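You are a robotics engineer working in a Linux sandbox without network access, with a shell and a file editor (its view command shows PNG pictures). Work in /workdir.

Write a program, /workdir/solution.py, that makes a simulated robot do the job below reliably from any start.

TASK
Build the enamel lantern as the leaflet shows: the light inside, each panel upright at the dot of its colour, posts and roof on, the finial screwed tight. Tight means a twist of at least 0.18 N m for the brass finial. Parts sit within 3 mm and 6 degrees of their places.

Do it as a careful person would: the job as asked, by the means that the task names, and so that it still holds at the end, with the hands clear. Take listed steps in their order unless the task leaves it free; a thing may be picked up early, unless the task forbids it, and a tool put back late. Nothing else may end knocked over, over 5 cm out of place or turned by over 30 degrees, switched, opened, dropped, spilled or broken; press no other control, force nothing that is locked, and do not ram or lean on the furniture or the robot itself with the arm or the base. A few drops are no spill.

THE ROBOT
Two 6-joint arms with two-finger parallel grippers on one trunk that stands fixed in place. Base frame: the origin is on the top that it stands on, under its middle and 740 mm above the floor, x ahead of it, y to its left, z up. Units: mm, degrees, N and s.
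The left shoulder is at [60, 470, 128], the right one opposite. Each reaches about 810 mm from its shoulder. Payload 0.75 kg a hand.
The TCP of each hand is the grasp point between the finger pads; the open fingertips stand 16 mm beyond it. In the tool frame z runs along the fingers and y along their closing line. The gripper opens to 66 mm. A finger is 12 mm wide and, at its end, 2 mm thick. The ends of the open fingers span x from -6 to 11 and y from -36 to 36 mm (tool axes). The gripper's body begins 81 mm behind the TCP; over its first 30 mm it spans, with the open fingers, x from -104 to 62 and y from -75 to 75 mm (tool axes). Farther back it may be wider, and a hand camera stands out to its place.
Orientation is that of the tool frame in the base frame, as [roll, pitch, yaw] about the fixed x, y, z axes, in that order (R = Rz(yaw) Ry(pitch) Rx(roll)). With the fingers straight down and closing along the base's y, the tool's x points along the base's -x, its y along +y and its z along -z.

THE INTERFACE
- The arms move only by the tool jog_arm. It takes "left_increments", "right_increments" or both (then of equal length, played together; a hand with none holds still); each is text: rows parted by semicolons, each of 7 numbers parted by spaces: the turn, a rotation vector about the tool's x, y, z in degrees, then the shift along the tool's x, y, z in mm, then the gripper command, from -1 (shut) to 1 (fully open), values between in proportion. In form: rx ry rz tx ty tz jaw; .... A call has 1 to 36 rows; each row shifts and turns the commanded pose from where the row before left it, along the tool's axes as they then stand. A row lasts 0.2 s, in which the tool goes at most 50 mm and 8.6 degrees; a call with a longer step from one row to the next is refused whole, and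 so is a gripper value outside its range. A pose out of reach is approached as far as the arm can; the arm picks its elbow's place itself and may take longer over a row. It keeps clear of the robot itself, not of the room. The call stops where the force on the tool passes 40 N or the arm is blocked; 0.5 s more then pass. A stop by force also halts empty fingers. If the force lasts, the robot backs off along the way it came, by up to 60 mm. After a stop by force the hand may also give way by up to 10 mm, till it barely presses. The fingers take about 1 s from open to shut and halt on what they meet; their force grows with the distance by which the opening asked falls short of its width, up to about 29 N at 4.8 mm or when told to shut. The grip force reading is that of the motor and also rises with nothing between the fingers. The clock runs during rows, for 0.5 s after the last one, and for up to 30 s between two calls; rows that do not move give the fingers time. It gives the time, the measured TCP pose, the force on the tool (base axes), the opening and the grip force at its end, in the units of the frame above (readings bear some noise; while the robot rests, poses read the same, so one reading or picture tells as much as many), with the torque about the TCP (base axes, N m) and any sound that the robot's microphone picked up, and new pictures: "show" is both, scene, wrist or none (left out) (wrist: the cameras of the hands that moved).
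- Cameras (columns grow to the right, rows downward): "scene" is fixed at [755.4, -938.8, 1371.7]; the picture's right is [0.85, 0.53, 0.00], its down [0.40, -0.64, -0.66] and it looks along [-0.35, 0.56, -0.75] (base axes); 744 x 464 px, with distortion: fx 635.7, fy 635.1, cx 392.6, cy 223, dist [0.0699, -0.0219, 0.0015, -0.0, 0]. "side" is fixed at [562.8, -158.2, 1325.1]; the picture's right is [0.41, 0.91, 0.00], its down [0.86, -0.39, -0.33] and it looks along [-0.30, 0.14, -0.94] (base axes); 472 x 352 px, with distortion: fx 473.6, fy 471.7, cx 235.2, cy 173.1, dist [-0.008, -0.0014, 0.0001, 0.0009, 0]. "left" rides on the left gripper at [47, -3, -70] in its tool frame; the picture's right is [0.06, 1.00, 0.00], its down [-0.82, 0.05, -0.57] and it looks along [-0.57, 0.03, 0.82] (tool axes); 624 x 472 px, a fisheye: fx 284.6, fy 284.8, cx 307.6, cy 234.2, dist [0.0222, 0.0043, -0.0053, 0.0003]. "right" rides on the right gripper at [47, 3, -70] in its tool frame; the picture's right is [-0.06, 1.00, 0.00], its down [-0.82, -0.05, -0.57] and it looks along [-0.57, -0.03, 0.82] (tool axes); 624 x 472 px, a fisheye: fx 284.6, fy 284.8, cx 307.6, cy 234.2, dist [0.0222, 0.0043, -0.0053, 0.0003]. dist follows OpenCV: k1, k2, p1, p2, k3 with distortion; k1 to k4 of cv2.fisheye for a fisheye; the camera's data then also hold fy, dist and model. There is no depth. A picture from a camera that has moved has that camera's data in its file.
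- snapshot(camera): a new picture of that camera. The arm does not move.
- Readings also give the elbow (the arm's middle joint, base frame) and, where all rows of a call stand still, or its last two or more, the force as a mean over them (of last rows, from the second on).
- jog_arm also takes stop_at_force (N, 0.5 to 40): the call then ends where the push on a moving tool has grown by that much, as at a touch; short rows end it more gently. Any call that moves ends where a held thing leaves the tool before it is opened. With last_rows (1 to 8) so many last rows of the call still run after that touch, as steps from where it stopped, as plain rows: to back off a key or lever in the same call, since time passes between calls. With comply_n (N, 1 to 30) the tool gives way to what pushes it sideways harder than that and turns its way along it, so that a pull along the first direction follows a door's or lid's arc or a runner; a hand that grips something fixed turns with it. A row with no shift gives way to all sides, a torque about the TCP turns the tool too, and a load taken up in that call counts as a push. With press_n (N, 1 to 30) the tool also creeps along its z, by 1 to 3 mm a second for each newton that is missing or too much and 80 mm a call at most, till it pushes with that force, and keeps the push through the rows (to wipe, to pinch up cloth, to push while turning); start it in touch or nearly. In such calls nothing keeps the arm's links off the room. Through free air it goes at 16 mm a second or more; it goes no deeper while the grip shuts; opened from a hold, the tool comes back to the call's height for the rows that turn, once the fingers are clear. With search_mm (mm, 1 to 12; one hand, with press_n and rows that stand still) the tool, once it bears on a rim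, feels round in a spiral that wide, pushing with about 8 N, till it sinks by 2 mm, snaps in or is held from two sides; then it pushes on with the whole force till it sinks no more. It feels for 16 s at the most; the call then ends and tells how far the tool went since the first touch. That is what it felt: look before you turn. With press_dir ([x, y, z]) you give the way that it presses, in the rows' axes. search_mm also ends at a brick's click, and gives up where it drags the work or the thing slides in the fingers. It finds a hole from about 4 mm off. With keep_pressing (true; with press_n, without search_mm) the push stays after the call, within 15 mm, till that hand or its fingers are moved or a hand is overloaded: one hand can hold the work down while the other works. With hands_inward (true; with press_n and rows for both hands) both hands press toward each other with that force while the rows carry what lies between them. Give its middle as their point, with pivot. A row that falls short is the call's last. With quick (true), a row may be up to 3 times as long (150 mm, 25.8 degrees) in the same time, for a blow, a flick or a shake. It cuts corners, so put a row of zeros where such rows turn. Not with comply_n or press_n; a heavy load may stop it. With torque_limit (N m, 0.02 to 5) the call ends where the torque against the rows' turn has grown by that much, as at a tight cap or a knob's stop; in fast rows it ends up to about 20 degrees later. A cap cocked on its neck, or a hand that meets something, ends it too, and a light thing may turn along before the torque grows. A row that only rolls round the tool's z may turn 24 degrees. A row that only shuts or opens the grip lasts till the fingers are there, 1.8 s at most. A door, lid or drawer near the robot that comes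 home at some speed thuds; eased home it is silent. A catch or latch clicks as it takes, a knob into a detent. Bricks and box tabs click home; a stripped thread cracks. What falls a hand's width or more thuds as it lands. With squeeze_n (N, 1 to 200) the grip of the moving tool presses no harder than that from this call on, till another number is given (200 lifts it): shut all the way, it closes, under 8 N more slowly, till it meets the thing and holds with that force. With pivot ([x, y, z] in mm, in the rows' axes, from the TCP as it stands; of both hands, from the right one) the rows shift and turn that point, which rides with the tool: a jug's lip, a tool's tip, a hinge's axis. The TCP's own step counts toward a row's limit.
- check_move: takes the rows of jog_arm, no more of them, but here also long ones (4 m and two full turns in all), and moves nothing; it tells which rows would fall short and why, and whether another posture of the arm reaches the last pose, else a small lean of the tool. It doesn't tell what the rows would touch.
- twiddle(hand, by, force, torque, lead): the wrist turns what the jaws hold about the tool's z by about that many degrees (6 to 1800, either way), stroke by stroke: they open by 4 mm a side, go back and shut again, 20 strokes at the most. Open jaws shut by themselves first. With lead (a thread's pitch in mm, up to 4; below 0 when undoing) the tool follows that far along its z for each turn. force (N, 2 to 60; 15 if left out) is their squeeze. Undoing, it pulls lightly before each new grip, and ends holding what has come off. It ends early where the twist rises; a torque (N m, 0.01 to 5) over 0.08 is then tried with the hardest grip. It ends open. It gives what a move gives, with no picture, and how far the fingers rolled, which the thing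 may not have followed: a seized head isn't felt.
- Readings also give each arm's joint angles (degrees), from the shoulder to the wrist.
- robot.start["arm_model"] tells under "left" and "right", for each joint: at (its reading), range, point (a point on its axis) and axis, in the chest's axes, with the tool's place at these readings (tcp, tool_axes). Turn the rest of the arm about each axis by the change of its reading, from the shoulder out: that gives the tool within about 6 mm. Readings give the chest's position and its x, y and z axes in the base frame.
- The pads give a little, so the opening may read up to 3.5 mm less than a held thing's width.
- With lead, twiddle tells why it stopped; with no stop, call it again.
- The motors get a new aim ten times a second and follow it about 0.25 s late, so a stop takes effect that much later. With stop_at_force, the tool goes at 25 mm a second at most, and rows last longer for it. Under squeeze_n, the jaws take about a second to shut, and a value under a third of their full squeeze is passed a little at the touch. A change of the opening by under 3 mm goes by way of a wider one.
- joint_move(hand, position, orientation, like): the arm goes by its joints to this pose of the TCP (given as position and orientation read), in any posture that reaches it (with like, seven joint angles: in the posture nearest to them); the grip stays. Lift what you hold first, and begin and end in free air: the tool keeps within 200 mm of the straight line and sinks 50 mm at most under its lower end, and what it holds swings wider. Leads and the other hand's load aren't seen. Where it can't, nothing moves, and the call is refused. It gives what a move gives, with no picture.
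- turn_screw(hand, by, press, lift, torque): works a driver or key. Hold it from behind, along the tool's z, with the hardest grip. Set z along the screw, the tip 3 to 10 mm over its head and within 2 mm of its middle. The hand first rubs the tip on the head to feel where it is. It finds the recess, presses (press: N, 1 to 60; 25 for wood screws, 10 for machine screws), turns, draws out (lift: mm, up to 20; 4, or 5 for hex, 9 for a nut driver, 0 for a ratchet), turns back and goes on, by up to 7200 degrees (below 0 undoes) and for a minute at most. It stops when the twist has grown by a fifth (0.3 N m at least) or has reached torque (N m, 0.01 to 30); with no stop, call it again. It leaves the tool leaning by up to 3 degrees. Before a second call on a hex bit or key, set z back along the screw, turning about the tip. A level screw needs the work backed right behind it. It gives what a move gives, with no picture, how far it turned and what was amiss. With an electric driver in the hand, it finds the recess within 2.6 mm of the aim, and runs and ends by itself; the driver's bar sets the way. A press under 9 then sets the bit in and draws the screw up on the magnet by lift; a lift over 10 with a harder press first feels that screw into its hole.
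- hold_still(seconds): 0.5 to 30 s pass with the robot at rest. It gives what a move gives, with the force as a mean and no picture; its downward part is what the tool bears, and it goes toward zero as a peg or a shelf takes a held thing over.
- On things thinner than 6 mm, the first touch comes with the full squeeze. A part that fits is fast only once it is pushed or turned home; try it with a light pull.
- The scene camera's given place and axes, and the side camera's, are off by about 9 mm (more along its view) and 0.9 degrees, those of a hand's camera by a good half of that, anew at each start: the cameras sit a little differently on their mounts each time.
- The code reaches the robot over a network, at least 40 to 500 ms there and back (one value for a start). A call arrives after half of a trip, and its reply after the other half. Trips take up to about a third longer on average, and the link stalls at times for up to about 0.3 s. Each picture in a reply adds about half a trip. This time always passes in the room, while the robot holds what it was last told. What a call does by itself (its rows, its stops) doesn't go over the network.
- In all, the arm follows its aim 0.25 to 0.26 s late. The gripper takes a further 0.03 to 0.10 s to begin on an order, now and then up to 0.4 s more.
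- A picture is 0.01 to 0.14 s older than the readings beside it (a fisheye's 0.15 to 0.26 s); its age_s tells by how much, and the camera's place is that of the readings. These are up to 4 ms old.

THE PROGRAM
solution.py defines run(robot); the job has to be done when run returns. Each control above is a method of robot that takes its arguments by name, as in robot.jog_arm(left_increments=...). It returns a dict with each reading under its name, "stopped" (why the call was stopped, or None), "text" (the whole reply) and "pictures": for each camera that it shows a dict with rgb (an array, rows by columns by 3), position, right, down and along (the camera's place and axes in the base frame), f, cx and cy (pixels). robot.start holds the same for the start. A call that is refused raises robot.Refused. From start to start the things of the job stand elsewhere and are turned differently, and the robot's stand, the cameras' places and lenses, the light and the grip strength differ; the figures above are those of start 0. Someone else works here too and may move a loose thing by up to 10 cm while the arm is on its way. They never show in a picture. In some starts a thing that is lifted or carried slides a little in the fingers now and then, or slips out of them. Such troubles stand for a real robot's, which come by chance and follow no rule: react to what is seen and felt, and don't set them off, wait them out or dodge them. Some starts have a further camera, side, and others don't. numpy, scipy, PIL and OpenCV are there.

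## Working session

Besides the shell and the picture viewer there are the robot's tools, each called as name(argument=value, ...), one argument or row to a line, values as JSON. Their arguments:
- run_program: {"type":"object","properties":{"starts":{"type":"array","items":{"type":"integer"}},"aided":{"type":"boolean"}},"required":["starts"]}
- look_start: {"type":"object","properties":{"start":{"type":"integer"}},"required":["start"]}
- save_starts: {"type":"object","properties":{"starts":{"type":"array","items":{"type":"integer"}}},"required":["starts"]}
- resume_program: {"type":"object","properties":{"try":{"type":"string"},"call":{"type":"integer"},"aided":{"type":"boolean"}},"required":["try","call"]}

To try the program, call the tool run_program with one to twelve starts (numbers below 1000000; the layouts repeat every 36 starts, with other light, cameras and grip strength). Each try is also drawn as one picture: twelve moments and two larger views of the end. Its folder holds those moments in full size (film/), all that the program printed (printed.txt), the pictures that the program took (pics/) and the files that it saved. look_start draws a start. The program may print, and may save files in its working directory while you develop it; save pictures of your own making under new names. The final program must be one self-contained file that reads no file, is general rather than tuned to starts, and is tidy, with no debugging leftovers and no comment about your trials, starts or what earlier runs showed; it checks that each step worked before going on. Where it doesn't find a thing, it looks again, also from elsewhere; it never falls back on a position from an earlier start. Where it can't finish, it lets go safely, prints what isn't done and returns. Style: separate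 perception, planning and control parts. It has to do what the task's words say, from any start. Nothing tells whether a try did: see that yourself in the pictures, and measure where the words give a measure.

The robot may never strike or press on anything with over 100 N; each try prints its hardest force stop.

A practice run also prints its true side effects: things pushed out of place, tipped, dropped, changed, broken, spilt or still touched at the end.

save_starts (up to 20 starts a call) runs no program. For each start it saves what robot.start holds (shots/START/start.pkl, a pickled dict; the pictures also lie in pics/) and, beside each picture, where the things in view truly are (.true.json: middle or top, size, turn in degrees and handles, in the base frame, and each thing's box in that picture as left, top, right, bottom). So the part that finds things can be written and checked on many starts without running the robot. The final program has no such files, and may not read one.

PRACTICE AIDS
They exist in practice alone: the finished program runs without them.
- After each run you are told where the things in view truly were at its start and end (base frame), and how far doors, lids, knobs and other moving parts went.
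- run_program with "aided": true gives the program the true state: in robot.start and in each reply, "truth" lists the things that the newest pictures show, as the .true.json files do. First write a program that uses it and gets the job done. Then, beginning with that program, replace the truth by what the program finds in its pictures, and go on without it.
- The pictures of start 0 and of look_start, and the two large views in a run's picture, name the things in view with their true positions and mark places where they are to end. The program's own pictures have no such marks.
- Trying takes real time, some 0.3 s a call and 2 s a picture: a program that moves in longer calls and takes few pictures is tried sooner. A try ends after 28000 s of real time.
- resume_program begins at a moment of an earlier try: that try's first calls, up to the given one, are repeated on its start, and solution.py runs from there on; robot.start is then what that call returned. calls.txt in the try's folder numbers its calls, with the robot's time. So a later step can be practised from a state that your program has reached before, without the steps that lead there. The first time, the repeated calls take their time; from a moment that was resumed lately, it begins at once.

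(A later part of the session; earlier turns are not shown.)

```bash
cd /workdir; cat src/60_control.py src/70_survey.py
```

```text
# ----------------------------------------------------------------------------------------------
# Control
# ----------------------------------------------------------------------------------------------

# How far each joint trails its command because of friction.
PLAY = np.array([0.4, 0.8, 0.45, 0.25, 0.3, 0.4])
SWING = np.array([0.6, 0.5, 0.5, 0.6, 0.6, 0.8])


class Hand:
    """Drives one arm through lists of joint readings, making up for the joints' friction."""

    def __init__(self, robot, side):
        self.robot, self.side = robot, side
        self.arm = Arm(side, robot.start)
        self.read(robot.start)
        self.aim = self.joints  # the readings that the present command should lead to
        self.slack = np.zeros(6)  # which way each joint trails, from -1 to 1
        self.asked_opening = FULL_OPENING
        self.thing, self.held = None, None  # what is in the fingers, and its pose in the tool frame

    def read(self, reply):
        self.reply = reply
        self.joints = self.arm.drawn_joints(self.arm.read_pose(reply))
        self.opening = reply[self.side + "_opening"]

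    @property
    def pose(self):
        return self.arm.pose(self.joints)

    @property
    def wrist(self):
        """The last joint's angle, counted about the tool's z axis."""
        return self.arm.sign * self.aim[5]

    @property
    def twisting(self):
        """The torque with which the motor turns the tool about its z axis."""
        return -self.pose[:3, 2] @ self.reply[self.side + "_ft_torque"]

    @property
    def loaded(self):
        """Whether the opening is that of the thing which should be in the fingers."""
        return self.thing is not None and abs(self.opening - self.thing.part.width + 1) < 4

    def router(self, world):
        if self.thing is None:
            return Router(self.arm, world.obstacles(), self.asked_opening)
        return carrier(self.arm, world, self.thing, self.held)

    def view(self):
        """The picture that came with the last reply."""
        return View(self.arm, self.joints, self.opening, self.reply["pictures"][self.side])

    def rows(self, path):
        rows, before = [], self.arm.drawn_pose(self.aim + PLAY * self.slack)
        for joints in path:
            self.slack = np.clip(self.slack + (joints - self.aim) / 0.08, -1, 1)
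            self.aim = joints
            pose = self.arm.drawn_pose(joints + PLAY * self.slack)
            rows.append(np.r_[twist(inv(before) @ pose), self.asked_opening / FULL_OPENING * 2 - 1])
            before = pose
        return np.array(rows)

    def play(self, path, heed=1.0, look=False, **options):
        """Goes through the readings, one a row.  Later moves make up for the share `heed` of the miss
        at the end: all of it after a long move, half after a repeated one, none after a touch."""
        aim, slack = self.aim, self.slack
        rows = self.rows([*path, *[path[-1]] * 5] if look else path)
        if norm(rows[:, :3], axis=1).max() > 8.5 or norm(rows[:, 3:6], axis=1).max() > 49:
            options["quick"] = True
        for first in range(0, len(rows), 36):
            if look and first + 36 >= len(rows):
                options["show"] = "wrist"
            text = ";".join(" ".join(f"{value:.4f}" for value in row) for row in rows[first:first + 36])
            try:
                self.read(self.robot.jog_arm(**{self.side + "_increments": text}, **options))
            except self.robot.Refused as refusal:
                self.aim, self.slack = self.joints if first else aim, slack
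                raise Trouble(f"the {self.side} arm does not move: {refusal}") from refusal
            if self.reply["stopped"]:
                self.aim, self.slack = self.joints, np.zeros(6)
                raise Stop(f"the {self.side} arm {self.reply['stopped']}")
        self.aim = self.aim + heed * (self.joints - self.aim)
        return self.view() if look else None

    def paced(self, leg, speed=1.0):
        """Rows along a leg that begin and end gently."""
        leg = np.array(leg)
        length = sum(rows_needed(self.arm, a, b) for a, b in zip(leg, leg[1:])) / speed
        count = int(np.ceil(length + min(2, 2 * np.sqrt(length))))
        pace = np.minimum(np.minimum(np.arange(count) + 1, count - np.arange(count)), 3)
        at = np.cumsum(pace) / pace.sum() * (len(leg) - 1)
        return list(np.array([np.interp(at, np.arange(len(leg)), column) for column in leg.T]).T)

    def travel(self, router, goal, speed=1.0, look=False):
        legs = router.any_route(self.joints, goal)
        if legs is None:
            raise Trouble(f"there is no free way for the {self.side} arm")
        return self.play([joints for leg in legs for joints in self.paced(leg, speed)], look=look)

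    def reach(self, pose):
        joints = self.arm.joints(pose, spare=-4)
        if joints is None:
            raise Trouble(f"the {self.side} arm does not reach that far")
        return joints

    def line(self, start, poses, pitch):
        """Rows from these readings straight through the poses, about pitch apart."""
        path = [start]
        for pose in poses:
            step = twist(inv(self.arm.pose(path[-1])) @ pose)
            leg = straight(self.arm, path[-1], pose, int(max(norm(step[3:]), 3 * norm(step[:3])) / pitch) + 1)
            if leg is None:
                raise Trouble(f"the {self.side} arm does not reach that far")
            path += leg[1:]
        return path[1:]

    def slide(self, poses, pitch, **options):
        return self.play(self.line(self.aim, poses, pitch), **options)

    def run_in(self, poses, back=(), **options):
        """Goes by way of `back` to the first pose, swings out a little and comes slowly through the
        rest.  Each joint so arrives from one side, and friction acts the same on every try."""
        first = self.reach(poses[0])
        ahead = self.line(first, poses[1:], 2.5)
        way = np.where(ahead[len(ahead) // 2] - first < -0.1, -1, 1)
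        swing = [first - part * SWING * way for part in (0.5, 1, 1, 0.67, 0.33, 0)]
        return self.play(self.line(self.aim, [*back, poses[0]], 7) + swing + ahead, **options)

    def arrive(self, router, pose):
        """Travels to a pose and comes the last of the way slowly from above; returns the view there."""
        goal = self.reach(pose)
        above = self.arm.joints(shifted(pose, 10 * Z), spare=-3)
        if above is None or router.clearance(above) < min(router.clearance(goal), 4):
            return self.travel(router, goal, look=True)
        self.travel(router, above)
        return self.run_in([self.arm.pose(above), pose], look=True)

    def rise(self, height, **options):
        """Goes straight up by that much, or as far as the arm reaches."""
        start = self.pose
        while height > 3 and self.arm.joints(shifted(start, height * Z), spare=-3) is None:
            height -= 3
        return self.slide([shifted(start, height * Z)], 5, **options)

    def sink(self, depth, pitch):
        """Lowers the command by that much, whether the hand can follow or not."""
        self.slide([shifted(self.arm.pose(self.aim), -depth * Z)], pitch, heed=0)

    def roll(self, angle, pace, about=np.zeros(3), advance=0.0, **options):
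        """Turns the hand about a line along its fingers through a point in the tool frame."""
        start = self.arm.pose(self.aim) @ frame(position=about)
        path = [self.reach(start @ spun(part * angle) @ frame(position=part * advance * Z - about))
                for part in np.linspace(0, 1, int(abs(angle) / pace) + 2)[1:]]
        self.play(path, heed=0, **options)

    def spread(self):
        """Lets empty fingers open fully with the next move, which clears the camera's view."""
        if self.thing is None:
            self.asked_opening = FULL_OPENING

    def set_opening(self, opening):
        self.asked_opening = min(opening, FULL_OPENING)
        self.play([self.aim], heed=0)


class Surveyor:
    """Takes the cameras round and keeps the world up to date with what they see."""
    HALVES = {"right": ((-60, -440), (360, 40)), "left": ((-60, -40), (360, 440))}
    KIT = ((ANY_PANEL, 6, "right"), (POST, 6, "left"), (ROOF, 1, "left"), (LIGHT, 1, "right"), (FINIAL, 1, "right"))

    def __init__(self, hands, world):
        self.hands, self.world = hands, world
        self.hand = hands["left"]  # the one at work; the other is out of its way
        self.overviews = {}

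    def use(self, side):
        if self.hand.side != side:
            self.park()
            self.hand = self.hands[side]
        return self.hand

    def park(self):
        self.hand.travel(self.hand.router(self.world), self.hand.arm.rest)

    def visit(self, postures):
        hand, router = self.hand, self.hand.router(self.world)
        if not postures:
            raise Trouble(f"the {hand.side} camera finds no place to look from")
        return [hand.travel(router, joints, look=True) for joints in tour(hand.joints, postures)]

    def look_round(self, target, distance, count, **angles):
        """Views of a point from so many sides."""
        self.hand.spread()
        return self.visit(viewpoints(self.hand.router(self.world), self.hand.joints, target, distance, count, **angles))

    def look_over(self, side, xs=(110, 240)):
        """Takes new views of this half of the table."""
        hand = self.use(side)
        hand.spread()
        router = Router(hand.arm, [TABLE, *FIXTURES, World.UNSEEN], FULL_OPENING)
        self.overviews[side] = self.visit([joints for x in xs for joints in viewpoints(
            router, hand.joints, np.array([x, -245.0 * hand.arm.sign, 50]), 330, 3, leans=(-20, 0, 20))])

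    def glimpse_base(self):
        """Finds the bare base roughly: the view that shows it, and its pose there."""
        for target in np.array([(230, 0, 20), (170, 60, 20), (280, -60, 20), (170, -60, 20), (280, 60, 20)], float):
            view, = self.look_round(target, 330, 1, leans=(0, 15))
            fit = spot_base(view, target, 150)
            if fit:
                return view, fit.pose
        raise Trouble("the base is nowhere to be seen")

    def sight_base(self, side):
        """Looks at the bare base from several sides, which also shows where the camera sits on the
        hand.  Returns the views that show the base, each with its fit."""
        hand = self.use(side)
        first, pose = self.glimpse_base()
        options = [first.joints] + look_options(hand.router(self.world), np.r_[pose[:2, 3], 20], 325)
        views = [first] + self.visit(spread_out(options, np.array(options) * [3, 1, 1, 1.5, 1, 0.5], 6)[1:])
        if not calibrate_mount(hand.arm, views):
            raise Trouble(f"the {side} camera does not show its fingers clearly")
        found = [(view, fit) for view in views if (fit := spot_base(view, pose[:3, 3], 70))]
        if len(found) < 4:
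            raise Trouble(f"the {side} camera does not show the base clearly")
        return found

    def calibrate(self):
        """Finds the errors of both arms, the base and its dots, and takes the first overviews."""
        found = []
        for side in self.hands:
            found += self.sight_base(side)
            self.look_over(side)
        views, fits = zip(*found)
        arms = [hand.arm for hand in self.hands.values()]
        pose, errors = calibrate_arms(arms, views, fits)
        log('cal', errors, twist(pose))
        if any(np.median([error for error, view in zip(errors, views) if view.arm is arm]) > 5 for arm in arms):
            raise Trouble("the views of the base do not agree")
        self.world.set_base(pose)
        self.world.dots = deal_colours(self.dot_shares(views))
        for view in itertools.chain(*self.overviews.values()):
            view.refresh()

    def dot_shares(self, views):
        pose = self.world.base_pose
        blockers = [BASE.rod.moved(pose), *self.world.thing_solids()]
        return np.array([colour_shares(carry(pose, BASE.dot(k)), Z, views, blockers) for k in range(6)])

    def seek(self, part, count, side, stances):
        """The poses of so many parts that are not yet accounted for.  Looks on this side first, and
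        takes more overviews, from other places, where those at hand do not do."""
        poses, sides = [], sorted(self.hands, key=lambda other: other != side)
        for xs, side in itertools.product(((110, 240), (170, 290)), sides):
            if xs != (110, 240) or side not in self.overviews:
                self.look_over(side, xs)
            known = self.world.solids() + [solid.moved(pose) for pose in poses for solid in part.solids]
            poses += find_parts(part, count - len(poses), self.overviews[side], stances, *self.HALVES[side], known)
            if len(poses) == count:
                return poses
        raise Trouble(f"a {part.name} is nowhere to be seen")

    def take_stock(self):
        world = self.world
        world.things = []
        for part, count, side in self.KIT:
            world.things += [Thing(part, pose) for pose in self.seek(part, count, side, part.rests())]
        views, panels = [*itertools.chain(*self.overviews.values())], world.loose(ANY_PANEL)
        shares = [colour_shares(carry(panel.pose, panel.part.enamel), panel.pose[:3, 0], views, world.solids(panel))
                  for panel in panels]
        for panel, colour in zip(panels, deal_colours(shares)):
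            panel.part = PANELS[colour]
        world.clutter = [thing.part.holder.moved(thing.pose) for thing in world.things if thing.part.holder]
        world.spots = plain_spots(views, world.solids())
        log('stock', world.dots, *[f"\n   {t} {t.middle} {t.pose[:3, 2]}" for t in world.things])

    def nearer_side(self, point):
        return min(self.hands, key=lambda side: norm(self.hands[side].arm.shoulder - point) + 60 * (side != self.hand.side))

    def inspect(self, thing, span):
        """Looks from near by and from three sides for a thing that may lie any way round."""
        part, middle = thing.part, thing.middle
        self.use(self.nearer_side(middle))
        views = self.look_round(middle, 145 + 2 * part.solids[0].half.max(), 3, leans=(-25, 0, 20), rolls=(-25, 0, 25))
        pose = find_stance(part, middle, span, views, self.world.solids(thing))
        if pose is not None:
            thing.pose, thing.lost = pose, False
        log('inspect', thing, pose is not None, thing.middle, thing.pose[:3, 2])

    def locate(self, thing):
        """Finds a thing near where it was last seen, else anywhere on the table."""
        thing.lost = True
        self.inspect(thing, 45)
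        if thing.lost:
            self.overviews = {}
            part = thing.part
            thing.pose, = self.seek(part, 1, self.nearer_side(thing.middle), part.rests(fallen=True))
            self.inspect(thing, 30)
        if thing.lost:
            raise Trouble(f"the {thing} cannot be made out")

    def see_base(self, view):
        """Finds the base anew, so that it is known as this hand sees it here."""
        world, blockers = self.world, self.world.thing_solids()
        tilt = 0.4 if view.shows(carry(world.base_pose, [BASE.ROD_TOP * Z]), blockers)[0] else 0.05
        fit = fit_edges(BASE, world.base_pose, [view], [tilt, tilt, 1, 3, 3, 2], (9, *WIDE), blockers)
        note('base', view, BASE, fit.pose)
        log('  base', fit.share, fit.support, fit.sought, twist(inv(world.base_pose) @ fit.pose))
        if fit.confirms:
            world.set_base(fit.pose)
        return fit

    def see_roof(self, view, roof):
        fit = fit_edges(ROOF, roof.pose, [view], [0.5, 0.5, 2, 3, 3, 2], (9, *WIDE), self.world.thing_solids(roof))
        note('roof', view, ROOF, fit.pose)
        log('  roof', fit.share, fit.support, fit.sought, twist(inv(roof.pose) @ fit.pose))
        return fit

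    def see_lantern(self, view):
        """Finds the lantern anew from above: by its base, or by its roof once that is on.  Where too
        little of it shows, it is taken to be where it was."""
        world, roof = self.world, self.world.roof
        fit = self.see_roof(view, roof) if roof else self.see_base(view)
        if fit.refutes:
            raise Trouble("the lantern is not where it was")
        if roof and fit.confirms:
            world.set_base(shifted(world.base_pose, fit.pose[:3, 3] - roof.pose[:3, 3]))
            world.set_seat(roof, fit.pose)

    def find_lantern(self):
        """Finds the lantern again where it may have been pushed."""
        world, hand, roof = self.world, self.hand, self.world.roof
        shape, pose = (ROOF, roof.pose) if roof else (BASE, world.base_pose)
        riders = [] if roof else [(thing.part, thing.seat) for thing in world.fitted()]
        for distance in (300, 350):
            views = self.look_round(pose[:3, 3] + 40 * Z, distance, 2, leans=(-30, -15, 0))
            for view in reversed(views):
                load = [solid.moved(view.tool @ hand.held) for solid in hand.thing.part.solids] if hand.thing else []
                found = find_pushed(shape, pose, view, riders, load)
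                log('find lantern', None if found is None else twist(inv(pose) @ found))
                if found is not None:
                    world.set_base(found @ inv(pose) @ world.base_pose)
                    return None if roof else self.turn_by_dots(views)
        raise Trouble("the base is nowhere to be seen")

    def turn_by_dots(self, views):
        """Gives the base, which looks the same every 60 degrees, the turn that its dots show."""
        world, shares = self.world, self.dot_shares(views)
        columns = [ENAMELS.index(colour) for colour in world.dots]
        sixths = max(range(-2, 4), key=lambda k: np.roll(shares, -k, 0)[range(6), columns].sum() - 0.3 * abs(k))
        world.set_base(world.base_pose @ spun(60 * sixths))

    def audit(self):
        """Looks the lantern over and returns the panels that lean.  Parts that are gone count as lost.
        Under the roof only the near side shows, so then both cameras go round."""
        world, roof = self.world, self.world.roof
        panels, posts = world.fitted(Panel), world.fitted(Post)
        leans, reds, seats = np.zeros((len(panels), len(LEANS))), np.zeros((len(posts), 2)), []
        for side in sorted(self.hands, key=lambda side: side != self.hand.side)[:2 if roof else 1]:
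            self.use(side)
            for view in self.look_round(carry(world.base_pose, 85 * Z), 250, 3, leans=(-35, -20), rolls=(-10, 0, 10)):
                if not self.see_base(view).confirms:
                    continue
                leans += [lean_scores(panel.part, panel.pose, view, world.solids(panel)) for panel in panels]
                for red, post in zip(reds, posts):
                    red += presence(POST, post.pose, view, world.solids(post))
                if roof and (fit := self.see_roof(view, roof)).confirms:
                    seats.append(twist(inv(roof.pose) @ fit.pose))
        log('leans', [(int(bearing(p.pose[:3, 3] - world.base_pose[:3, 3]) % 360), float(LEANS[s.argmax()] * np.sign(p.seat[:3, 0] @ p.seat[:3, 3])), round(float(s.max()), 1)) for p, s in zip(panels, leans)], 'reds', reds.T, 'roof', [twist(roof.seat @ motion(s)) for s in seats])
        if not leans.any() or roof and not seats:
            raise Trouble("the lantern is not where it was")
        if roof:
            world.set_seat(roof, roof.pose @ motion(np.median(seats, 0)))
        gone = [post for post, (red, shown) in zip(posts, reds) if shown > 0.5 and red < 0.25 * shown]
        gone += [panel for panel, scores in zip(panels, leans) if scores.max() < 0.6 and not roof]
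        for thing in gone:
            thing.seat, thing.lost = None, True
        if gone:
            raise Trouble(f"a {gone[0]} is gone from the lantern")
        return [panel for panel, scores in zip(panels, leans) if abs(LEANS[scores.argmax()]) > (2.5 if roof else 1.4)]
```

```bash
cd /workdir; cat src/80_fitting.py
```

```text
class Fitter:
    """Moves parts with the hand that is at work: into its fingers, and from there to the table or to their seats."""
    # Where a part is aimed, about its seat, till it goes in.
    PROBES = [0 * X, 0 * X, *(r * heading(a + 30 * r) for r in (1.8, 3.6) for a in (0, 180, 60, 240, 120, 300))]

    def __init__(self, surveyor):
        self.surveyor, self.world = surveyor, surveyor.world
        self.seat, self.spin = None, np.eye(4)  # where the load is to go, and its turn about its axis there

    @property
    def hand(self):
        return self.surveyor.hand

    def arrive(self, pose):
        return self.hand.arrive(self.hand.router(self.world), pose)

    def sight(self, thing, view):
        """Finds a thing anew from above, just before it is taken."""
        part = thing.part
        if thing.pose[2, 2] > 0.99:
            spread, pivot = np.minimum(part.slop, (2, 2, 5, 4, 4, 2)), None
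        else:
            spread, pivot = (1.5, 1.5, 3, 4, 4, 1.5), frame(position=thing.middle)
        seen = track(part, thing.pose, view, spread, pivot, self.world.solids(thing))
        note('pick', view, part, seen.pose)
        log('pick', thing, seen.colours, seen.outline, twist(inv(thing.pose) @ seen.pose))
        if min(seen.colours, seen.outline) < 0.15 or seen.colours + seen.outline < 0.6:
            thing.seat, thing.lost = None, True
            raise Trouble(f"the {thing} is not where it was")
        thing.pose = seen.pose

    def pick(self, thing, hold):
        """Takes the thing by this hold and lifts it."""
        hand, part = self.hand, thing.part
        hand.asked_opening = part.opening
        self.sight(thing, self.arrive(way_down(thing.pose @ hold)[0]))
        for heed in (1, 0.5, 0.5, 0.5):
            hand.run_in(way_down(thing.pose @ hold), heed=heed)
            miss = inv(thing.pose @ hold) @ hand.pose
            log('  at grasp', twist(miss))
            if norm(miss[:3, 3] / part.leeway) < 1:
                break
        hand.set_opening(0)
        hand.thing, hand.held = thing, squared(part, inv(hand.pose) @ thing.pose)
        if not hand.loaded:
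            hand.set_opening(part.opening)
            raise Trouble(f"the {thing} is not in the fingers")
        if thing.seat is None:
            thing.home, height = thing.pose, RUN_UP
        else:
            thing.seat, height = None, part.entry + part.run_up
        self.see_load(hand.rise(height, look=True))

    def see_load(self, view, hemmed_in=False):
        """Finds how the load lies in the hand; it may have slid.  Hemmed in by other parts it is
        easily mistaken, so there only a plain sight counts for that."""
        hand, thing, part = self.hand, self.hand.thing, self.hand.thing.part
        if not hand.loaded:
            raise Trouble(f"the {thing} is not in the fingers")
        pads, blockers = view.tool @ frame(position=PAD), self.world.solids(thing)
        seen, slid = (track(part, view.tool @ hand.held, view, give, pads, blockers)
                      for give in (part.give, np.maximum(part.give, (0, 5, 0, 5, 0, 7))))
        if slid.outline > max(seen.outline + 0.15, 0.5 * hemmed_in):
            log('  wider', seen.colours, seen.outline, slid.colours, slid.outline, twist(inv(seen.pose) @ slid.pose))
            seen = slid
        note('held', view, part, seen.pose)
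        log('  held', hand.opening, seen.colours, seen.outline, (inv(view.tool) @ seen.pose)[:3, 3], twist(inv(view.tool @ hand.held) @ seen.pose)[[0, 1, 5]])
        if max(seen.colours, seen.outline) < 0.15:
            raise Trouble(f"the {thing} does not lie in the hand as it should")
        hand.held, thing.pose = inv(view.tool) @ seen.pose, seen.pose

    def plan_way(self, way):
        hand = self.hand
        spin = plan_delivery(hand.arm, self.world, hand.thing, hand.held, hand.joints, way, self.spin)
        if spin is None:
            raise Trouble(f"the {hand.thing} cannot be brought there as it is held")
        self.spin = spin

    def set_down(self, place):
        """Stands the load at a place on the table, or on the tray if there is one."""
        hand, thing = self.hand, self.hand.thing

        def above(height):
            return shifted(place, height * Z) @ self.spin @ inv(hand.held)

        self.plan_way(way_down(place, RUN_UP + TRAY_TOP))
        self.see_load(self.arrive(above(RUN_UP + TRAY_TOP)))
        hand.run_in([above(RUN_UP + TRAY_TOP), above(2 * TRAY_TOP)])
        for level in (TRAY_TOP, 0):
            hand.slide([above(level - 5)], 2.5, heed=0)
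            rest = (hand.pose @ hand.held)[:3, 3]
            log('  set down', level, rest)
            if rest[2] - place[2, 3] > level - 2:
                break
        hand.set_opening(thing.part.opening)
        thing.pose, hand.thing = frame((place @ self.spin)[:3, :3], rest), None
        hand.rise(RUN_UP)

    def put_back(self):
        """Sets the load down at a free spot, else where it came from."""
        hand, thing = self.hand, self.hand.thing
        ways = itertools.islice(free_spots(self.world, thing, [np.eye(4)]), 0 if thing.part is ROOF else 30)
        self.set_down(next((way[-1] for way in ways
                            if plan_delivery(hand.arm, self.world, thing, hand.held, hand.joints, way, self.spin)
                            is not None), thing.home))

    def over_seat(self, offset):
        """The tool's pose that puts the load at this offset from its seat."""
        return self.world.base_pose @ self.seat @ frame(position=offset) @ self.spin @ inv(self.hand.held)

    def offset(self):
        """How far the load is from its seat."""
        return (inv(self.world.base_pose @ self.seat) @ self.hand.pose @ self.hand.held)[:3, 3]

    def see_both(self, view, hemmed_in=True):
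        """Finds the load and the lantern in one view, unless the load hides it."""
        self.see_load(view, hemmed_in)
        if self.hand.thing.part is not ROOF:
            self.surveyor.see_lantern(view)
        log('   seen', self.offset())

    def take_aim(self, aim):
        """Runs in toward the seat till the load hovers over this point of it, or as near as a few
        runs bring it.  A part that has to pass between others tries that out beside them first."""
        part = self.hand.thing.part
        for count, aside in enumerate([part.aside / 2] * bool(part.aside) + [0] * 5):
            offsets = [pose[:3, 3] for pose in way_in(part, frame(position=aim + aside * X))[:3]]
            self.see_both(self.hand.run_in([self.over_seat(offset) for offset in offsets],
                                           heed=0.5 if count else 1, look=True))
            if not aside and norm((self.offset() - offsets[-1]) * [1, 1, 0.3]) < 1 + 0.15 * count:
                return

    def lead_in(self, seat):
        """Carries the load to its seat in the base and starts it in."""
        hand, part = self.hand, self.hand.thing.part
        self.seat, way = seat, way_in(part, self.world.base_pose @ seat)
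        self.plan_way(way)
        log(' insert', hand.thing, hand.side, hand.reach(self.over_seat((0, 0, 0))), angle_between(hand.held[:3, 2], -Z))
        view = hand.travel(hand.router(self.world), hand.reach(way[0] @ self.spin @ inv(hand.held)), look=True)
        self.see_both(view, hemmed_in=False)
        for aim in self.PROBES:
            self.take_aim(aim)
            hand.sink(self.offset()[2] - part.entry + 8, 2.5)
            log('   tried', self.offset(), hand.reply[hand.side + '_force'])
            if self.offset()[2] < part.entry - part.bite:
                return
            hand.sink(-18, 4)
        raise Trouble(f"the {hand.thing} does not go in")

    def put_home(self):
        """Lowers the load that is started in, lets go of it and checks that it sits there."""
        hand, world, thing, part = self.hand, self.world, self.hand.thing, self.hand.thing.part
        x, y, _ = self.offset()
        self.see_both(hand.slide([self.over_seat((x / 2, y / 2, part.release))], 4, heed=0, look=True))
        log('   home', self.offset(), hand.reply[hand.side + '_force'])
        if self.offset()[2] > max(part.release, 0) + part.short:
            hand.rise(part.entry + part.run_up - self.offset()[2])
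            raise Trouble(f"the {thing} does not go all the way in")
        hand.set_opening(part.width + 5)
        world.set_seat(thing, world.base_pose @ self.seat @ self.spin)
        hand.thing = None
        view = hand.rise(part.run_up, look=True)
        if part is not ROOF:
            self.surveyor.see_lantern(view)
        seen = track(part, thing.pose, view, [2, 4, 2, 1, 1, 4], thing.pose, world.thing_solids(thing))
        note('done', view, part, seen.pose)
        log('  RELEASED', seen.colours, seen.outline, twist(inv(thing.pose) @ seen.pose))
        if max(seen.colours, seen.outline) > 0.15 and seen.pose[2, 3] - thing.pose[2, 3] < 6:
            return
        if isinstance(part, (Panel, Post)):  # these are hard to make out from straight above
            self.surveyor.audit()
        else:
            thing.seat, thing.lost = None, True
            raise Trouble(f"the {thing} does not sit in its place")

    def straighten(self, panel, hold):
        """Brings a leaning panel upright between the fingers, which stop just short of gripping it."""
        hand = self.hand
        hand.asked_opening = STRADDLE
        self.surveyor.see_lantern(self.arrive(way_down(panel.pose @ hold)[0]))
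        hand.run_in(way_down(panel.pose @ hold))
        for gap in (8, 11.5, 15, 24):
            hand.set_opening(gap + 10 * abs(hold[2, 1]))
        hand.rise(RUN_UP)

    def back_off(self):
        """Gets the hand clear after a mishap; a load that has left the fingers counts as lost."""
        hand = self.hand
        if hand.thing is not None and not hand.loaded:
            hand.thing.lost, hand.thing = True, None
        elif hand.thing is None and hand.asked_opening == 0:
            hand.set_opening(hand.opening + 8)
        if hand.router(self.world).clearance(hand.joints) < TRANSIT_MARGIN or any(t.lost for t in self.world.things):
            hand.rise(2 * RUN_UP)


class Screwer:
    """Turns the finial, which sits on the start of its thread, down and tight."""
    SEATED = ROOF.SEAT + ROOF.height + 3.5  # below this height the finial may be on the roof
    TIGHT, ENOUGH = 0.27, 0.21  # the twist aimed at, and the least that is accepted, in N m

    def __init__(self, surveyor, finial):
        self.surveyor, self.world, self.hand, self.finial = surveyor, surveyor.world, surveyor.hand, finial
        self.first, self.last = wrist_range(self.hand.arm, self.grip())
        self.frictions = []  # the wrist's own, felt while it turns back

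    def grip(self):
        """The tool's pose on the finial with the hand turned as it is."""
        yaw = bearing(-self.hand.arm.pose(self.hand.aim)[:3, 0])
        return shifted(spun(yaw), self.finial.pose[:3, 3]) @ FINIAL.grips[0]

    def regrip(self):
        """Opens, turns back and grips the finial anew; returns where it lies in the tool frame."""
        hand, finial = self.hand, self.finial
        hand.set_opening(FINIAL.opening)
        angle = self.first - hand.wrist
        hand.roll(angle, 20)
        if angle < -8:
            self.frictions.append(-hand.twisting)
        turned = self.grip()[:3, :3]
        for heed in (1, 0.6, 0.5, 0.5, 0.5, 0.5, 0.5):
            place = frame(turned, finial.pose[:3, 3] - turned @ inv(FINIAL.grips[0])[:3, 3])
            view = hand.run_in(way_down(place, 12), heed=heed, look=True)
            self.surveyor.see_lantern(view)
            seen = track(FINIAL, finial.pose, view, (0.2, 0.2, 0.2, 2, 2, 1))
            place = (inv(view.tool) @ seen.pose)[:3, 3]
            note('screw', view, FINIAL, seen.pose)
            log('  regrip', seen.outline, place, (inv(self.world.base_pose) @ seen.pose)[:3, 3])
            if seen.outline < 0.35:
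                raise Trouble("the finial is not where it was")
            self.world.set_seat(finial, seen.pose)
            if norm((place - inv(FINIAL.grips[0])[:3, 3]) / (1.5, 1.5, 1.7)) < 1:
                hand.set_opening(0)
                if abs(hand.opening - FINIAL.width + 1) > 2:
                    raise Trouble("the finial is not in the fingers")
                return place * [1, 0, 1]
        raise Trouble("the fingers do not get round the finial")

    def run_down(self):
        """Turns stroke by stroke till the finial meets the roof."""
        hand, finial = self.hand, self.finial
        stroke = self.last - self.first
        lead = FINIAL.PITCH * stroke / 360
        for _ in range(int(12 / lead)):
            about = self.regrip()
            push = 3 * (finial.seat[2, 3] > FINIAL.THREAD_START - 1.5)
            try:
                hand.roll(self.last - hand.wrist, 8, about, lead + push, torque_limit=0.13)
                self.world.set_seat(finial, shifted(finial.pose, -lead * Z))
                log('  stroke', hand.twisting, finial.seat[2, 3])
            except Stop as stop:
                if "torque" not in str(stop):
                    raise
                if finial.seat[2, 3] < self.SEATED:
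                    return
        raise Trouble("the finial does not go down its thread")

    def tighten(self):
        """Turns in small steps and feels the twist after each; returns the most that it held twice running."""
        hand, best = self.hand, 0
        for _ in range(4):
            about, twists = self.regrip(), [0]
            friction = np.clip(np.median(self.frictions or [0.15]), 0.06, 0.2)
            for _ in range(10):
                hand.roll(5, 2, about)
                twists.append(hand.twisting - friction)
                best = max(best, np.mean(twists[-2:]))
                log('  twist', twists[-1], friction, hand.opening, hand.reply.get('heard'))
                if best >= self.TIGHT:
                    return best
        return best

    def screw(self):
        self.run_down()
        reached = self.tighten()
        self.hand.set_opening(FINIAL.opening)
        self.hand.rise(2 * FINIAL.run_up)
        if reached < self.ENOUGH:
            raise Trouble(f"the finial takes a twist of only {reached:.2f} N m")
        return reached
```

```bash
cd /workdir; cat src/90_job.py; cat dev/hooks.py build.py dev/w.sh dev/ed.py
```

```text
# ----------------------------------------------------------------------------------------------
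# The job
# ----------------------------------------------------------------------------------------------

class Job:
    """Does what is to be done next by the state of the world, so that it goes on from any mishap."""
    MISHAPS_IN_A_ROW, MISHAPS = 5, 20

    def __init__(self, robot):
        self.hands = {side: Hand(robot, side) for side in ("right", "left")}
        self.arms = {side: hand.arm for side, hand in self.hands.items()}
        for hand in self.hands.values():
            calibrate_mount(hand.arm, [hand.view()])
        self.world = World()
        self.surveyor = Surveyor(self.hands, self.world)
        self.fitter = Fitter(self.surveyor)
        self.steps, self.twist, self.checked = None, None, False
        self.mishaps = 0  # since the last step that worked

    def fetch(self, part, way):
        """Gets a part of this kind into a hand that can lead it along the way."""
        world, surveyor, fitter = self.world, self.surveyor, self.fitter
        if part in (LIGHT, FINIAL) and world.loose(part)[0].home is None:
            surveyor.locate(world.loose(part)[0])
        for _ in range(3):
            plan = plan_fetch(self.arms.values(), world, world.loose(part), way)
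            surveyor.use(plan.side)
            if part in (LIGHT, ROOF) and plan.way is way:  # once in the hand, these hide the rod
                surveyor.see_lantern(fitter.arrive(way[2] @ plan.spin @ plan.hold))
            fitter.pick(plan.thing, plan.hold)
            fitter.spin = plan.spin
            if plan.way is way:
                return
            log('staging', plan.side, plan.way[-1][:3, 3], angle_between(plan.hold[:3, 2], -Z))
            fitter.set_down(plan.way[-1])
        raise Trouble(f"the {part.name} cannot be brought to its place")

    def install(self, part, seat):
        if self.surveyor.hand.thing is None:
            if part is ROOF or part is POST and not self.world.fitted(Post):
                self.set_upright()
            self.fetch(part, way_in(part, self.world.base_pose @ seat))
        self.fitter.lead_in(seat)
        self.fitter.put_home()

    def set_upright(self):
        """Straightens the panels that lean in their slots, till none does."""
        for _ in range(7):
            leaning = self.surveyor.audit()
            if not leaning:
                return
            for panel in leaning:
                plans = {side: plan_straddle(arm, self.world, panel) for side, arm in self.arms.items()}
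                side = min(plans, key=lambda side: plans[side][0] + 3 * (side != self.surveyor.hand.side))
                if plans[side][1] is None:
                    raise Trouble(f"the fingers do not get at a {panel} that leans")
                self.surveyor.use(side)
                self.fitter.straighten(panel, plans[side][1])
        raise Trouble("a panel does not stay upright")

    def fault(self):
        """Looks the roofed lantern over and tells what is wrong with it, if anything."""
        leaning, roof = self.surveyor.audit(), self.world.roof
        if leaning:
            return f"a {leaning[0]} leans under the roof"
        if norm(roof.seat[:3, 3] - ROOF.SEAT * Z) > 3 or abs(wrapped(bearing(roof.seat[:3, 0]), 60)) > 6:
            return "the roof does not sit in its place"
        return None

    def check_roof(self):
        """Takes the roof off again if anything is wrong under it."""
        fault = self.fault()
        if fault:
            roof = self.world.roof
            way = way_down(roof.home, RUN_UP + TRAY_TOP)
            plan = plan_transfer(self.arms.values(), self.world, [roof], way, ROOF.grips, 2)
            if plan is not None:
                self.surveyor.use(plan.side)
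                self.fitter.pick(roof, plan.hold)
            raise Trouble(fault)
        self.checked = True

    def screw(self):
        """Screws the finial tight with the hand that is over it, else with one that reaches it."""
        finial, = self.world.fitted(Finial)
        way = way_down(finial.pose, FINIAL.run_up)
        if norm((self.surveyor.hand.pose - way[0] @ FINIAL.grips[0])[:3, 3]) > 15:
            holds = [(cost, side, hold) for side, arm in self.arms.items() for cost, hold in ranked_holds(
                Router(arm, self.world.obstacles(finial), FINIAL.opening), FINIAL, way, FINIAL.grips[0], 0)]
            if not holds:
                raise Trouble("no hand reaches the finial")
            _, side, hold = min(holds, key=lambda option: option[0])
            self.surveyor.use(side).asked_opening = FULL_OPENING
            self.surveyor.see_lantern(self.fitter.arrive(way[0] @ hold))
        self.twist = Screwer(self.surveyor, finial).screw()

    def recover(self):
        """Gets clear after a mishap and finds out where things are now."""
        world, surveyor, hand = self.world, self.surveyor, self.surveyor.hand
        self.fitter.back_off()
        if hand.thing is not None and (self.mishaps > 2 or hand.thing.part is ROOF):
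            self.fitter.put_back()
        surveyor.find_lantern()
        for thing in [thing for thing in world.things if thing.lost]:
            surveyor.locate(thing)
            for part, seat in self.steps:
                off = inv(world.base_pose @ seat) @ thing.pose
                if part is thing.part and world.is_open(part, seat) and norm(off[:3, 3]) < 4 and off[2, 2] > 0.98:
                    thing.seat = nearest_turn(seat, seat @ off, part.turns[1])

    def open_steps(self):
        return [(part, seat) for part, seat in self.steps if self.world.is_open(part, seat)]

    def advance(self):
        """Does the next step."""
        if self.steps is None:
            self.surveyor.calibrate()
            self.surveyor.take_stock()
            self.steps = leaflet_steps(self.world, self.arms)
            return
        mark(self)
        if self.mishaps:
            self.recover()
        if self.world.roof and not self.checked:
            self.check_roof()
        elif self.open_steps():
            self.install(*self.open_steps()[0])
        else:
            self.screw()

    def build(self):
        """Builds the lantern; raises Trouble when the mishaps get too many."""
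        spare = self.MISHAPS
        while self.twist is None:
            try:
                self.advance()
                self.mishaps = 0
            except Trouble as trouble:
                log('MISHAP', trouble)
                self.mishaps, spare = self.mishaps + 1, spare - 1
                if self.mishaps >= self.MISHAPS_IN_A_ROW or not spare:
                    raise
                print(f"Trying again: {trouble}.")
        mark(self)
        fault = self.fault()
        if fault:
            raise Trouble(fault)

    def clear_away(self):
        """Puts back what is still in the hand and takes the hand out of the way."""
        hand = self.surveyor.hand
        if self.steps is not None:
            self.fitter.back_off()
        if hand.thing is not None:
            self.fitter.put_back()
        self.surveyor.park()

    def left_undone(self):
        if self.steps is None:
            return ["all of it"]
        return [f"fitting a {part.name}" for part, _ in self.open_steps()] + ["tightening the finial"] * (not self.twist)


def run(robot):
    job = Job(robot)
    try:
        job.build()
        print(f"The lantern is built; its finial took a twist of {job.twist:.2f} N m.")
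    except Trouble as trouble:
        print(f"The lantern is not finished: {trouble}.  Not done: {', '.join(job.left_undone()) or 'mending that'}.")
    try:
        job.clear_away()
    except Trouble as trouble:
        print(f"The hand could not be taken clear: {trouble}.")
# ---------------- development hooks
import pickle as _pk, time as _tm, traceback as _tb, sys as _sys, os as _os
cv2.setNumThreads(1)
np.set_printoptions(precision=2, suppress=True, linewidth=220)
_S = dict(n=0, calls=0, t=0, truth=None, t0=_tm.time(), job=None)
def log(*a):
    with open('log.txt', 'a') as f: print(f"[{_S['calls']} t{_S['t']:.0f} v{_S['n']-1}]", *[round(float(x),2) if isinstance(x,(float,np.floating)) else x for x in a], file=f)
def note(kind, view, *sp):
    _pk.dump([(s.name, p) for s, p in zip(sp[::2], sp[1::2])], open(f'v/{view.n}.note', 'wb'))
def _leans(T):
    T = T['things'] if isinstance(T, dict) else T
    b = [t for t in T if 'base' in t['name']]
    if b: _S['b'] = np.array(b[0]['centre'])
    if 'b' not in _S: return
    L = _S.setdefault('L', {}); ch = False
    for t in T:
        d = np.array(t['centre']) - _S['b']
        if 'panel' in t['name'] and norm(d[:2]) < 70 and t['centre'][2] < 76.5:
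            k = int(bearing(d) % 360 // 10 * 10); k = min(list(L) + [k], key=lambda j: abs(wrapped(j - k)) - 25 * (j in L)); x = round(norm(d[:2]) - 57.15)
            if abs(L.get(k, 99) - x) > 1: L[k] = x; ch = True
    if ch: log('LEANS', L)
_play = Hand.play
def _p(self, path, heed=1.0, **k):
    a, sl = self.aim, self.slack
    r = _play(self, path, heed, **k)
    with open('moves.txt', 'a') as f: print(_S['calls'], self.arm.sign, heed, len(path), self.opening, *np.r_[a, path[-1], self.joints, sl, self.slack].round(3), file=f)
    return r
Hand.play = _p
class _Spy:
    def __init__(s, r): s._r = r; s.start = r.start; s.Refused = r.Refused
    def __getstate__(s): return {}
    def __getattr__(s, k):
        if k.startswith('_'): raise AttributeError(k)
        f = getattr(s._r, k)
        def g(**kw):
            t0 = _tm.time(); r = f(**kw); _S['calls'] += 1; _S['t'] = r.get('t', _S['t'])
            if r.get('truth'): _S['truth'] = r['truth']; _leans(r['truth'])
            with open('replies.txt', 'a') as o: print(_S['calls'], k, round(_tm.time() - t0, 1), {a: b for a, b in kw.items() if 'incr' not in a}, r['text'].replace('\n', ' | '), file=o)
            if r.get('stopped'): log('STOPPED', r['stopped'])
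            return r
        return g
_view = Hand.view
def _v(self):
    v = _view(self); v.n = _S['n']; _S['n'] += 1
    _os.makedirs('v', exist_ok=True)
    a = self.arm
    _pk.dump(dict(side=self.side, joints=self.joints, opening=self.opening, pic=self.reply['pictures'][self.side], truth=self.reply.get('truth'),
                  cal=(a.offsets, a.shift, a.mount), t=_S['t']), open(f'v/{v.n}.pkl', 'wb'))
    return v
Hand.view = _v
_cal = Surveyor.calibrate
def _c(s):
    _cal(s)
    _pk.dump({k: (h.arm.offsets, h.arm.shift, h.arm.mount) for k, h in s.hands.items()} | {'base': s.world.base_pose}, open('cal.pkl', 'wb'))
Surveyor.calibrate = _c
_PARTS = {p.name: p for p in (LIGHT, FINIAL, POST, ROOF, *PANELS.values())}
def mark(job):
    w = job.world
    st = dict(hands={k: (h.arm.offsets, h.arm.shift, h.arm.mount, h.aim, h.slack, h.asked_opening) for k, h in job.hands.items()},
              base=w.base_pose, dots=w.dots, clutter=[tuple(s) for s in w.clutter],
              things=[dict(vars(t), part=t.part.name) for t in w.things], calls=_S['calls'],
              busy=job.surveyor.hand.side, spots=w.spots, loads={k: (w.things.index(f.thing), f.held) for k, f in job.hands.items() if f.thing},
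              job=(job.twist, job.checked, job.mishaps, job.fitter.spin), steps=[(p.name, s) for p, s in job.steps])
    _os.makedirs('m', exist_ok=True); _pk.dump(st, open(f"m/{_S['calls']}.pkl", 'wb')); log('MARK')
def restore(job, st):
    w = job.world
    for k, h in job.hands.items(): h.arm.offsets, h.arm.shift, h.arm.mount, h.aim, h.slack, h.asked_opening = st['hands'][k]
    w.base_pose, w.dots, w.clutter = st['base'], st['dots'], [Solid(*s) for s in st['clutter']]
    w.things = [Thing(**{k: v for k, v in dict(t, part=_PARTS[(t.get('colour', '') + ' ' + t['part']).strip()]).items() if k != 'colour'}) for t in st['things']]
    for k, (i, held) in st['loads'].items(): job.hands[k].thing, job.hands[k].held = w.things[i], held
    _S['calls'] = st['calls']; job.surveyor.hand = job.hands[st.get('busy') or 'right']; w.spots = st.get('spots', np.load('/workdir/dev/spots.npy'))
    _pk.dump({k: (h.arm.offsets, h.arm.shift, h.arm.mount) for k, h in job.hands.items()} | {'base': w.base_pose}, open('cal.pkl', 'wb'))
    job.steps = [(_PARTS[n], s) for n, s in st['steps']] if 'steps' in st else leaflet_steps(w, job.arms)
    if 'job' in st: job.twist, job.checked, job.mishaps, job.fitter.spin = st['job']
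RESUME = None
def resumed(job): job.build(); log('twist', job.twist); job.clear_away()
_run = run
def run(robot):
    try:
        if RESUME:
            r, c = RESUME.split(':')
            robot = _Spy(robot); s0 = _pk.load(open('/workdir/shots/0/start.pkl', 'rb'))
            real = robot.start; robot.start = s0
            job = Job(robot); robot.start = real
            for h in job.hands.values(): h.read(real)
            restore(job, _pk.load(open(f'/workdir/runs/{r}/m/{c}.pkl', 'rb')))
            resumed(job)
        else: _run(_Spy(robot))
    except Trouble as e: log('TROUBLE', e)
    except Exception: log('EXC', _tb.format_exc()[-700:])
    log('END real', round(_tm.time() - _S['t0']), 'cpu', round(_tm.process_time()))
import glob,sys,re
src=''.join(open(f).read() for f in sorted(glob.glob('/workdir/src/*.py'))).rstrip()+'\n'
clean=''.join(l for l in src.splitlines(True) if not re.match(r'\s*(log|note|mark)\(',l))
open('/workdir/dev/sol.py','w').write(clean)
compile(clean,'sol.py','exec')
if len(sys.argv)>1:
    if sys.argv[1]=='final': src=clean
    else:
        src+='\n\n'+open('/workdir/dev/hooks.py').read()
        for a in sys.argv[1:]:
            if '=' in a: src+='\n'+a+'\n'
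            elif a!='dev': src+='\n\n'+open(f'/workdir/dev/{a}.py').read()
    open('/workdir/solution.py','w').write(src)
    compile(src,'solution.py','exec')
print(clean.count('\n'),'lines')
#!/bin/bash
# w.sh run from to [exclude-regex]
awk -v a=$2 -v b=$3 'match($0,/^\[[0-9]+/){n=substr($0,2,RLENGTH-1)+0} n>=a&&n<=b' /workdir/runs/$1/log.txt | grep -vE "${4:-^$}" | sed -E 's/ t[0-9]+ / /; s/array//g; s/  +/ /g; s/\[ /[/g; s/; the commanded.*//' | cut -c1-${5:-150}
def sub(f,a,b,n=1):
    f='/workdir/'+f if not f.startswith('/') else f
    s=open(f).read();assert a in s,(f,a);assert n==0 or s.count(a)==n,(f,a,s.count(a));open(f,'w').write(s.replace(a,b))
def between(f,a,b,new):
    """replace from marker a up to (not including) marker b"""
    f='/workdir/'+f;s=open(f).read();i=s.index(a);j=s.index(b,i+1) if b else len(s);open(f,'w').write(s[:i]+new+s[j:])
```

```bash
cd /workdir; cat dev/t61.py; echo ------; cat dev/t63.py; echo ------; cat dev/t66.py; echo -----; cat dev/st.py dev/ld.py
```

```text
from st import *
import sys,re
cv2.setNumThreads(1)
def marks(r): return sorted(int(f.split('/')[-1][:-4]) for f in glob.glob(rundir(r)+'/m/*.pkl'))
def audits(pat):
  for d in sorted(glob.glob('/workdir/runs/'+pat)):
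    r=d.split('/')[-1];M=marks(r);T={}
    for l in open(d+'/log.txt'):
        m=re.match(r'\[(\d+) t(\d+) v(-?\d+)\] +(\S+) ?(.*)',l)
        if not m: continue
        c,t,v,k,rest=m.groups();c,v=int(c),int(v)
        if k=='LEANS': T=eval(rest)
        if k=='leans':
            w,A=state(r,max(x for x in M if x<c))
            if len(w.fitted(Panel))<6: continue
            tr=lambda a:T[min(T,key=lambda j:abs((j+5-a+180)%360-180))]
            truth=[tr(bearing(p.pose[:3,3]-w.base_pose[:3,3])%360) for p in w.fitted(Panel)]
            yield r,c,w,list(load(r,range(v-(5 if w.roof else 2),v+1),final=False)[0].values()),truth
class Whole:
    def __init__(s,w): s.w=w
    def edges(s,eye):
        w=s.w;out=[]
        for part,seat,me in [(BASE,np.eye(4),None)]+[(t.part,t.seat,t) for t in w.fitted() if t.part is ROOF]:
            e=part.edges(carry(inv(seat),eye)).turned(seat[:3,:3]);e=e._replace(points=e.points+seat[:3,3])
            keep=np.ones(len(e.points),bool)
            for t in w.fitted():
                if t is not me:
                    for so in t.part.solids: keep&=~so.moved(t.seat).hides(eye,e.points)
            out.append(e.where(keep))
        return Edges.join(out)
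def scores(w,V,mode):
    P=w.fitted(Panel);L=np.zeros((len(V),6,len(LEANS)))
    for k,v in enumerate(V):
        pr=levelled(w.base_pose)
        if mode=='base': f=fit_edges(BASE,pr,[v],[.4,.4,1,3,3,2],(9,*WIDE),w.thing_solids())
        else: f=fit_edges(Whole(w),pr,[v],[.4,.4,1,3,3,2],(9,*WIDE))
        if not f.confirms: continue
        w.set_base(f.pose)
        L[k]=[lean_scores(p.part,p.pose,v,w.solids(p)) for p in P]
    return L
if __name__=='__main__':
    out=[]
    for r,c,w,V,truth in audits(sys.argv[1]):
        if not w.roof:
            if len(w.fitted(Post))<6 or max(map(abs,truth))<3: continue
        b=w.base_pose;res={}
        for mode in ('base','whole'):
            w.set_base(b);res[mode]=scores(w,V,mode)
        out.append((r,c,bool(w.roof),truth,res))
    pickle.dump(out,open(sys.argv[2],'wb'))
------
from t61 import *
for r,c,w,V,truth in audits(sys.argv[1]):
    if not w.roof: continue
    T=V[0].truth;T=T['things'] if isinstance(T,dict) else T
    rf=[t for t in T if 'roof' in t['name']][0];bs=[t for t in T if 'base' in t['name']]
    roof=w.roof;s0=twist(roof.seat);S=[];S2=[]
    roof.seat=spun(bearing(roof.seat[:3,0]))@frame(position=ROOF.SEAT*Z);w.set_base(w.base_pose);sh=[]
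    for v in V:
        f=fit_edges(Whole(w),levelled(w.base_pose),[v],[.4,.4,1,3,3,2],(9,*WIDE));sh.append(f.share)
        if not f.confirms: continue
        w.set_base(f.pose)
        b=fit_edges(BASE,w.base_pose,[v],[.2,.2,2,1,1,2],WIDE[2:],w.thing_solids())
        q=fit_edges(ROOF,roof.pose,[v],[.5,.5,3,1,1,2],WIDE[1:])
        if b.confirms and q.confirms: S.append(twist(inv(b.pose@roof.seat)@q.pose))
    m=np.median(S,0)
    print(r[9:],c,'was',(s0[3:]-ROOF.SEAT*Z).round(1),'now',m[[0,1,3,4,5]].round(1),'yaw',round(wrapped(bearing(roof.seat[:3,0])+m[2],60),1),len(S),'true',round(wrapped(rf['yaw']-bs[0]['yaw'],60),1) if bs else '',rf['centre'][2],rf['tilt'],'minshare',round(min(sh),2))
------
from t64 import *
import sol
def axes(n,low=-0.45):
    k=np.arange(n);z=1-(1-low)*k/n;a=k*137.508
    return [turn(b*Z)@turn(np.degrees(np.arccos(c))*Y) for b,c in zip(a,z)]
def tumble(part,pose,views,known,n=60):
    mid=frame(position=part.middle);at=carry(pose,part.middle)
    def fit(p,reach): return fit_edges(part,p,views,(12,12,.1,4,4,4),reach,known,p@mid)
    F=[fit(frame(R,at)@inv(mid),(8,6,4,3)) for R in axes(n)]
    F=sorted(F,key=lambda f:-f.support)[:6]
    F=[fit(f.pose,(6,4,3,2,1.5,1.5)) for f in F]
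    return sorted(F,key=lambda f:-f.support)
for r,c,w,t,V,T in cases(sys.argv[1],sys.argv[2]):
    part=t.part;known=w.solids(t);near=np.array(T['centre'])+[5,-4,0]
    p=find_stance(part,near,45,V,known)
    d=lambda p:f"{angle_between(p[:3,2],Z):3.0f}/{bearing(p[:3,2]):4.0f} {(carry(p,part.middle)-T['centre']).round().astype(int)}"
    if p is None:
        print(r[9:],c,'none');p=search(part.marks,V,part.rests(fallen=True),near[:2]-45,near[:2]+45,known=known,count=1)[0]
    f=fit_edges(part,p,V,[1]*6,(2,1.5),known);t0=time.time();F=tumble(part,p,V,known)
    o=[g for g in F if angle_between(g.pose[:3,2],F[0].pose[:3,2])>15]
    print(r[9:],c,T['tilt'],'old',d(p),round(f.share,2),round(f.support),'new',d(F[0].pose),round(F[0].share,2),round(F[0].support),len(F)-len(o),'next',round(o[0].support) if o else '-',f'{time.time()-t0:.0f}s')
-----
from ld import *
P={p.name:p for p in (LIGHT,FINIAL,POST,ROOF,*PANELS.values())}
def state(r,k=-1):
    fs=sorted(glob.glob(rundir(r)+'/m/*.pkl'),key=lambda f:int(f.split('/')[-1][:-4]))
    st=pickle.load(open(fs[k] if k<20 else f'{rundir(r)}/m/{k}.pkl','rb'))
    w=World();w.base_pose,w.dots,w.clutter=st['base'],st['dots'],[Solid(*s) for s in st['clutter']]
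    w.things=[Thing(**{k: v for k, v in dict(t, part=P[(t.get('colour', '') + ' ' + t['part']).strip()]).items() if k != 'colour'}) for t in st['things']]
    A={};w.spots=st.get('spots',np.load('/workdir/dev/spots.npy'))
    for s,h in st['hands'].items():
        a=A[s]=Arm(s,D0);a.offsets,a.shift,a.mount=h[:3];a.at=h[3]
    return w,A
from sol import *
import sol,pickle,glob,time
np.set_printoptions(precision=2,suppress=True,linewidth=200)
D0=pickle.load(open('/workdir/shots/0/start.pkl','rb'))
def rundir(r):
    return r if r.startswith('/') else '/workdir/runs/'+r
def load(r,idx=None,final=True):
    r=rundir(r);n=len(glob.glob(r+'/v/*.pkl'));out={}
    cal=pickle.load(open(r+'/cal.pkl','rb')) if final else None
    for i in (range(n) if idx is None else idx):
        d=pickle.load(open(f'{r}/v/{i%n}.pkl','rb'));a=Arm(d["side"],D0)
        a.offsets,a.shift,a.mount=cal[d['side']] if final else d['cal']
        v=View(a,d['joints'],d['opening'],d['pic']);v.truth=d['truth'];v.n=i;v.extra=d;out[i]=v
    return out,(cal['base'] if final else None)
def ortho(v,z,low,high,res=2):
    xs=np.arange(high[0],low[0],-res);ys=np.arange(high[1],low[1],-res)
    P=np.stack(np.meshgrid(xs,ys,[z],indexing='ij'),-1)[:,:,0]*1.
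    uv=v.project(P);return (sample(v.rgb,uv)*sample(v.clear,uv)[...,None]).astype(np.uint8)
def draw(v,pts=(),box=None,s=1,gamma=.75,label=None,r=14):
    im=v.rgb
    if box is None: box=(0,0,im.shape[1],im.shape[0])
    M=np.array([[s,0,-box[0]*s],[0,s,-box[1]*s]],float)
    c=cv2.warpAffine(im.astype(np.uint8),M,(int(round(box[2]*s)),int(round(box[3]*s))),flags=cv2.INTER_CUBIC);c=(255*(c/255.)**gamma).astype(np.uint8)
    for P,col in pts:
        if len(P):
          for q in (v.project(np.asarray(P,float).reshape(-1,3))-box[:2])*s:
            if np.all(abs(q)<5000): cv2.circle(c,(int(q[0]*16),int(q[1]*16)),r,col,-1,cv2.LINE_AA,4)
    cv2.putText(c,str(getattr(v,'n','') if label is None else label),(3,14),0,.5,(255,255,0),1)
    return c
def zoom(v,centre,radius,pts=(),size=330,**k):
    u=v.project(np.array(centre,float));h=radius/norm(v.eye-centre)*290
    return draw(v,pts,(u[0]-h,u[1]-h,2*h,2*h),size/(2*h),**k)
def show(ims,cols=3):
    h=max(i.shape[0] for i in ims);w=max(i.shape[1] for i in ims);S=np.zeros((h*((len(ims)+cols-1)//cols),w*cols,3),np.uint8)
    for k,i in enumerate(ims): S[k//cols*h:k//cols*h+i.shape[0],k%cols*w:k%cols*w+i.shape[1]]=i
    cv2.imwrite('/workdir/pics/m.png',S[...,::-1])
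def E(shape,pose,v): return carry(pose,shape.edges(carry(inv(pose),v.eye)).points)
```

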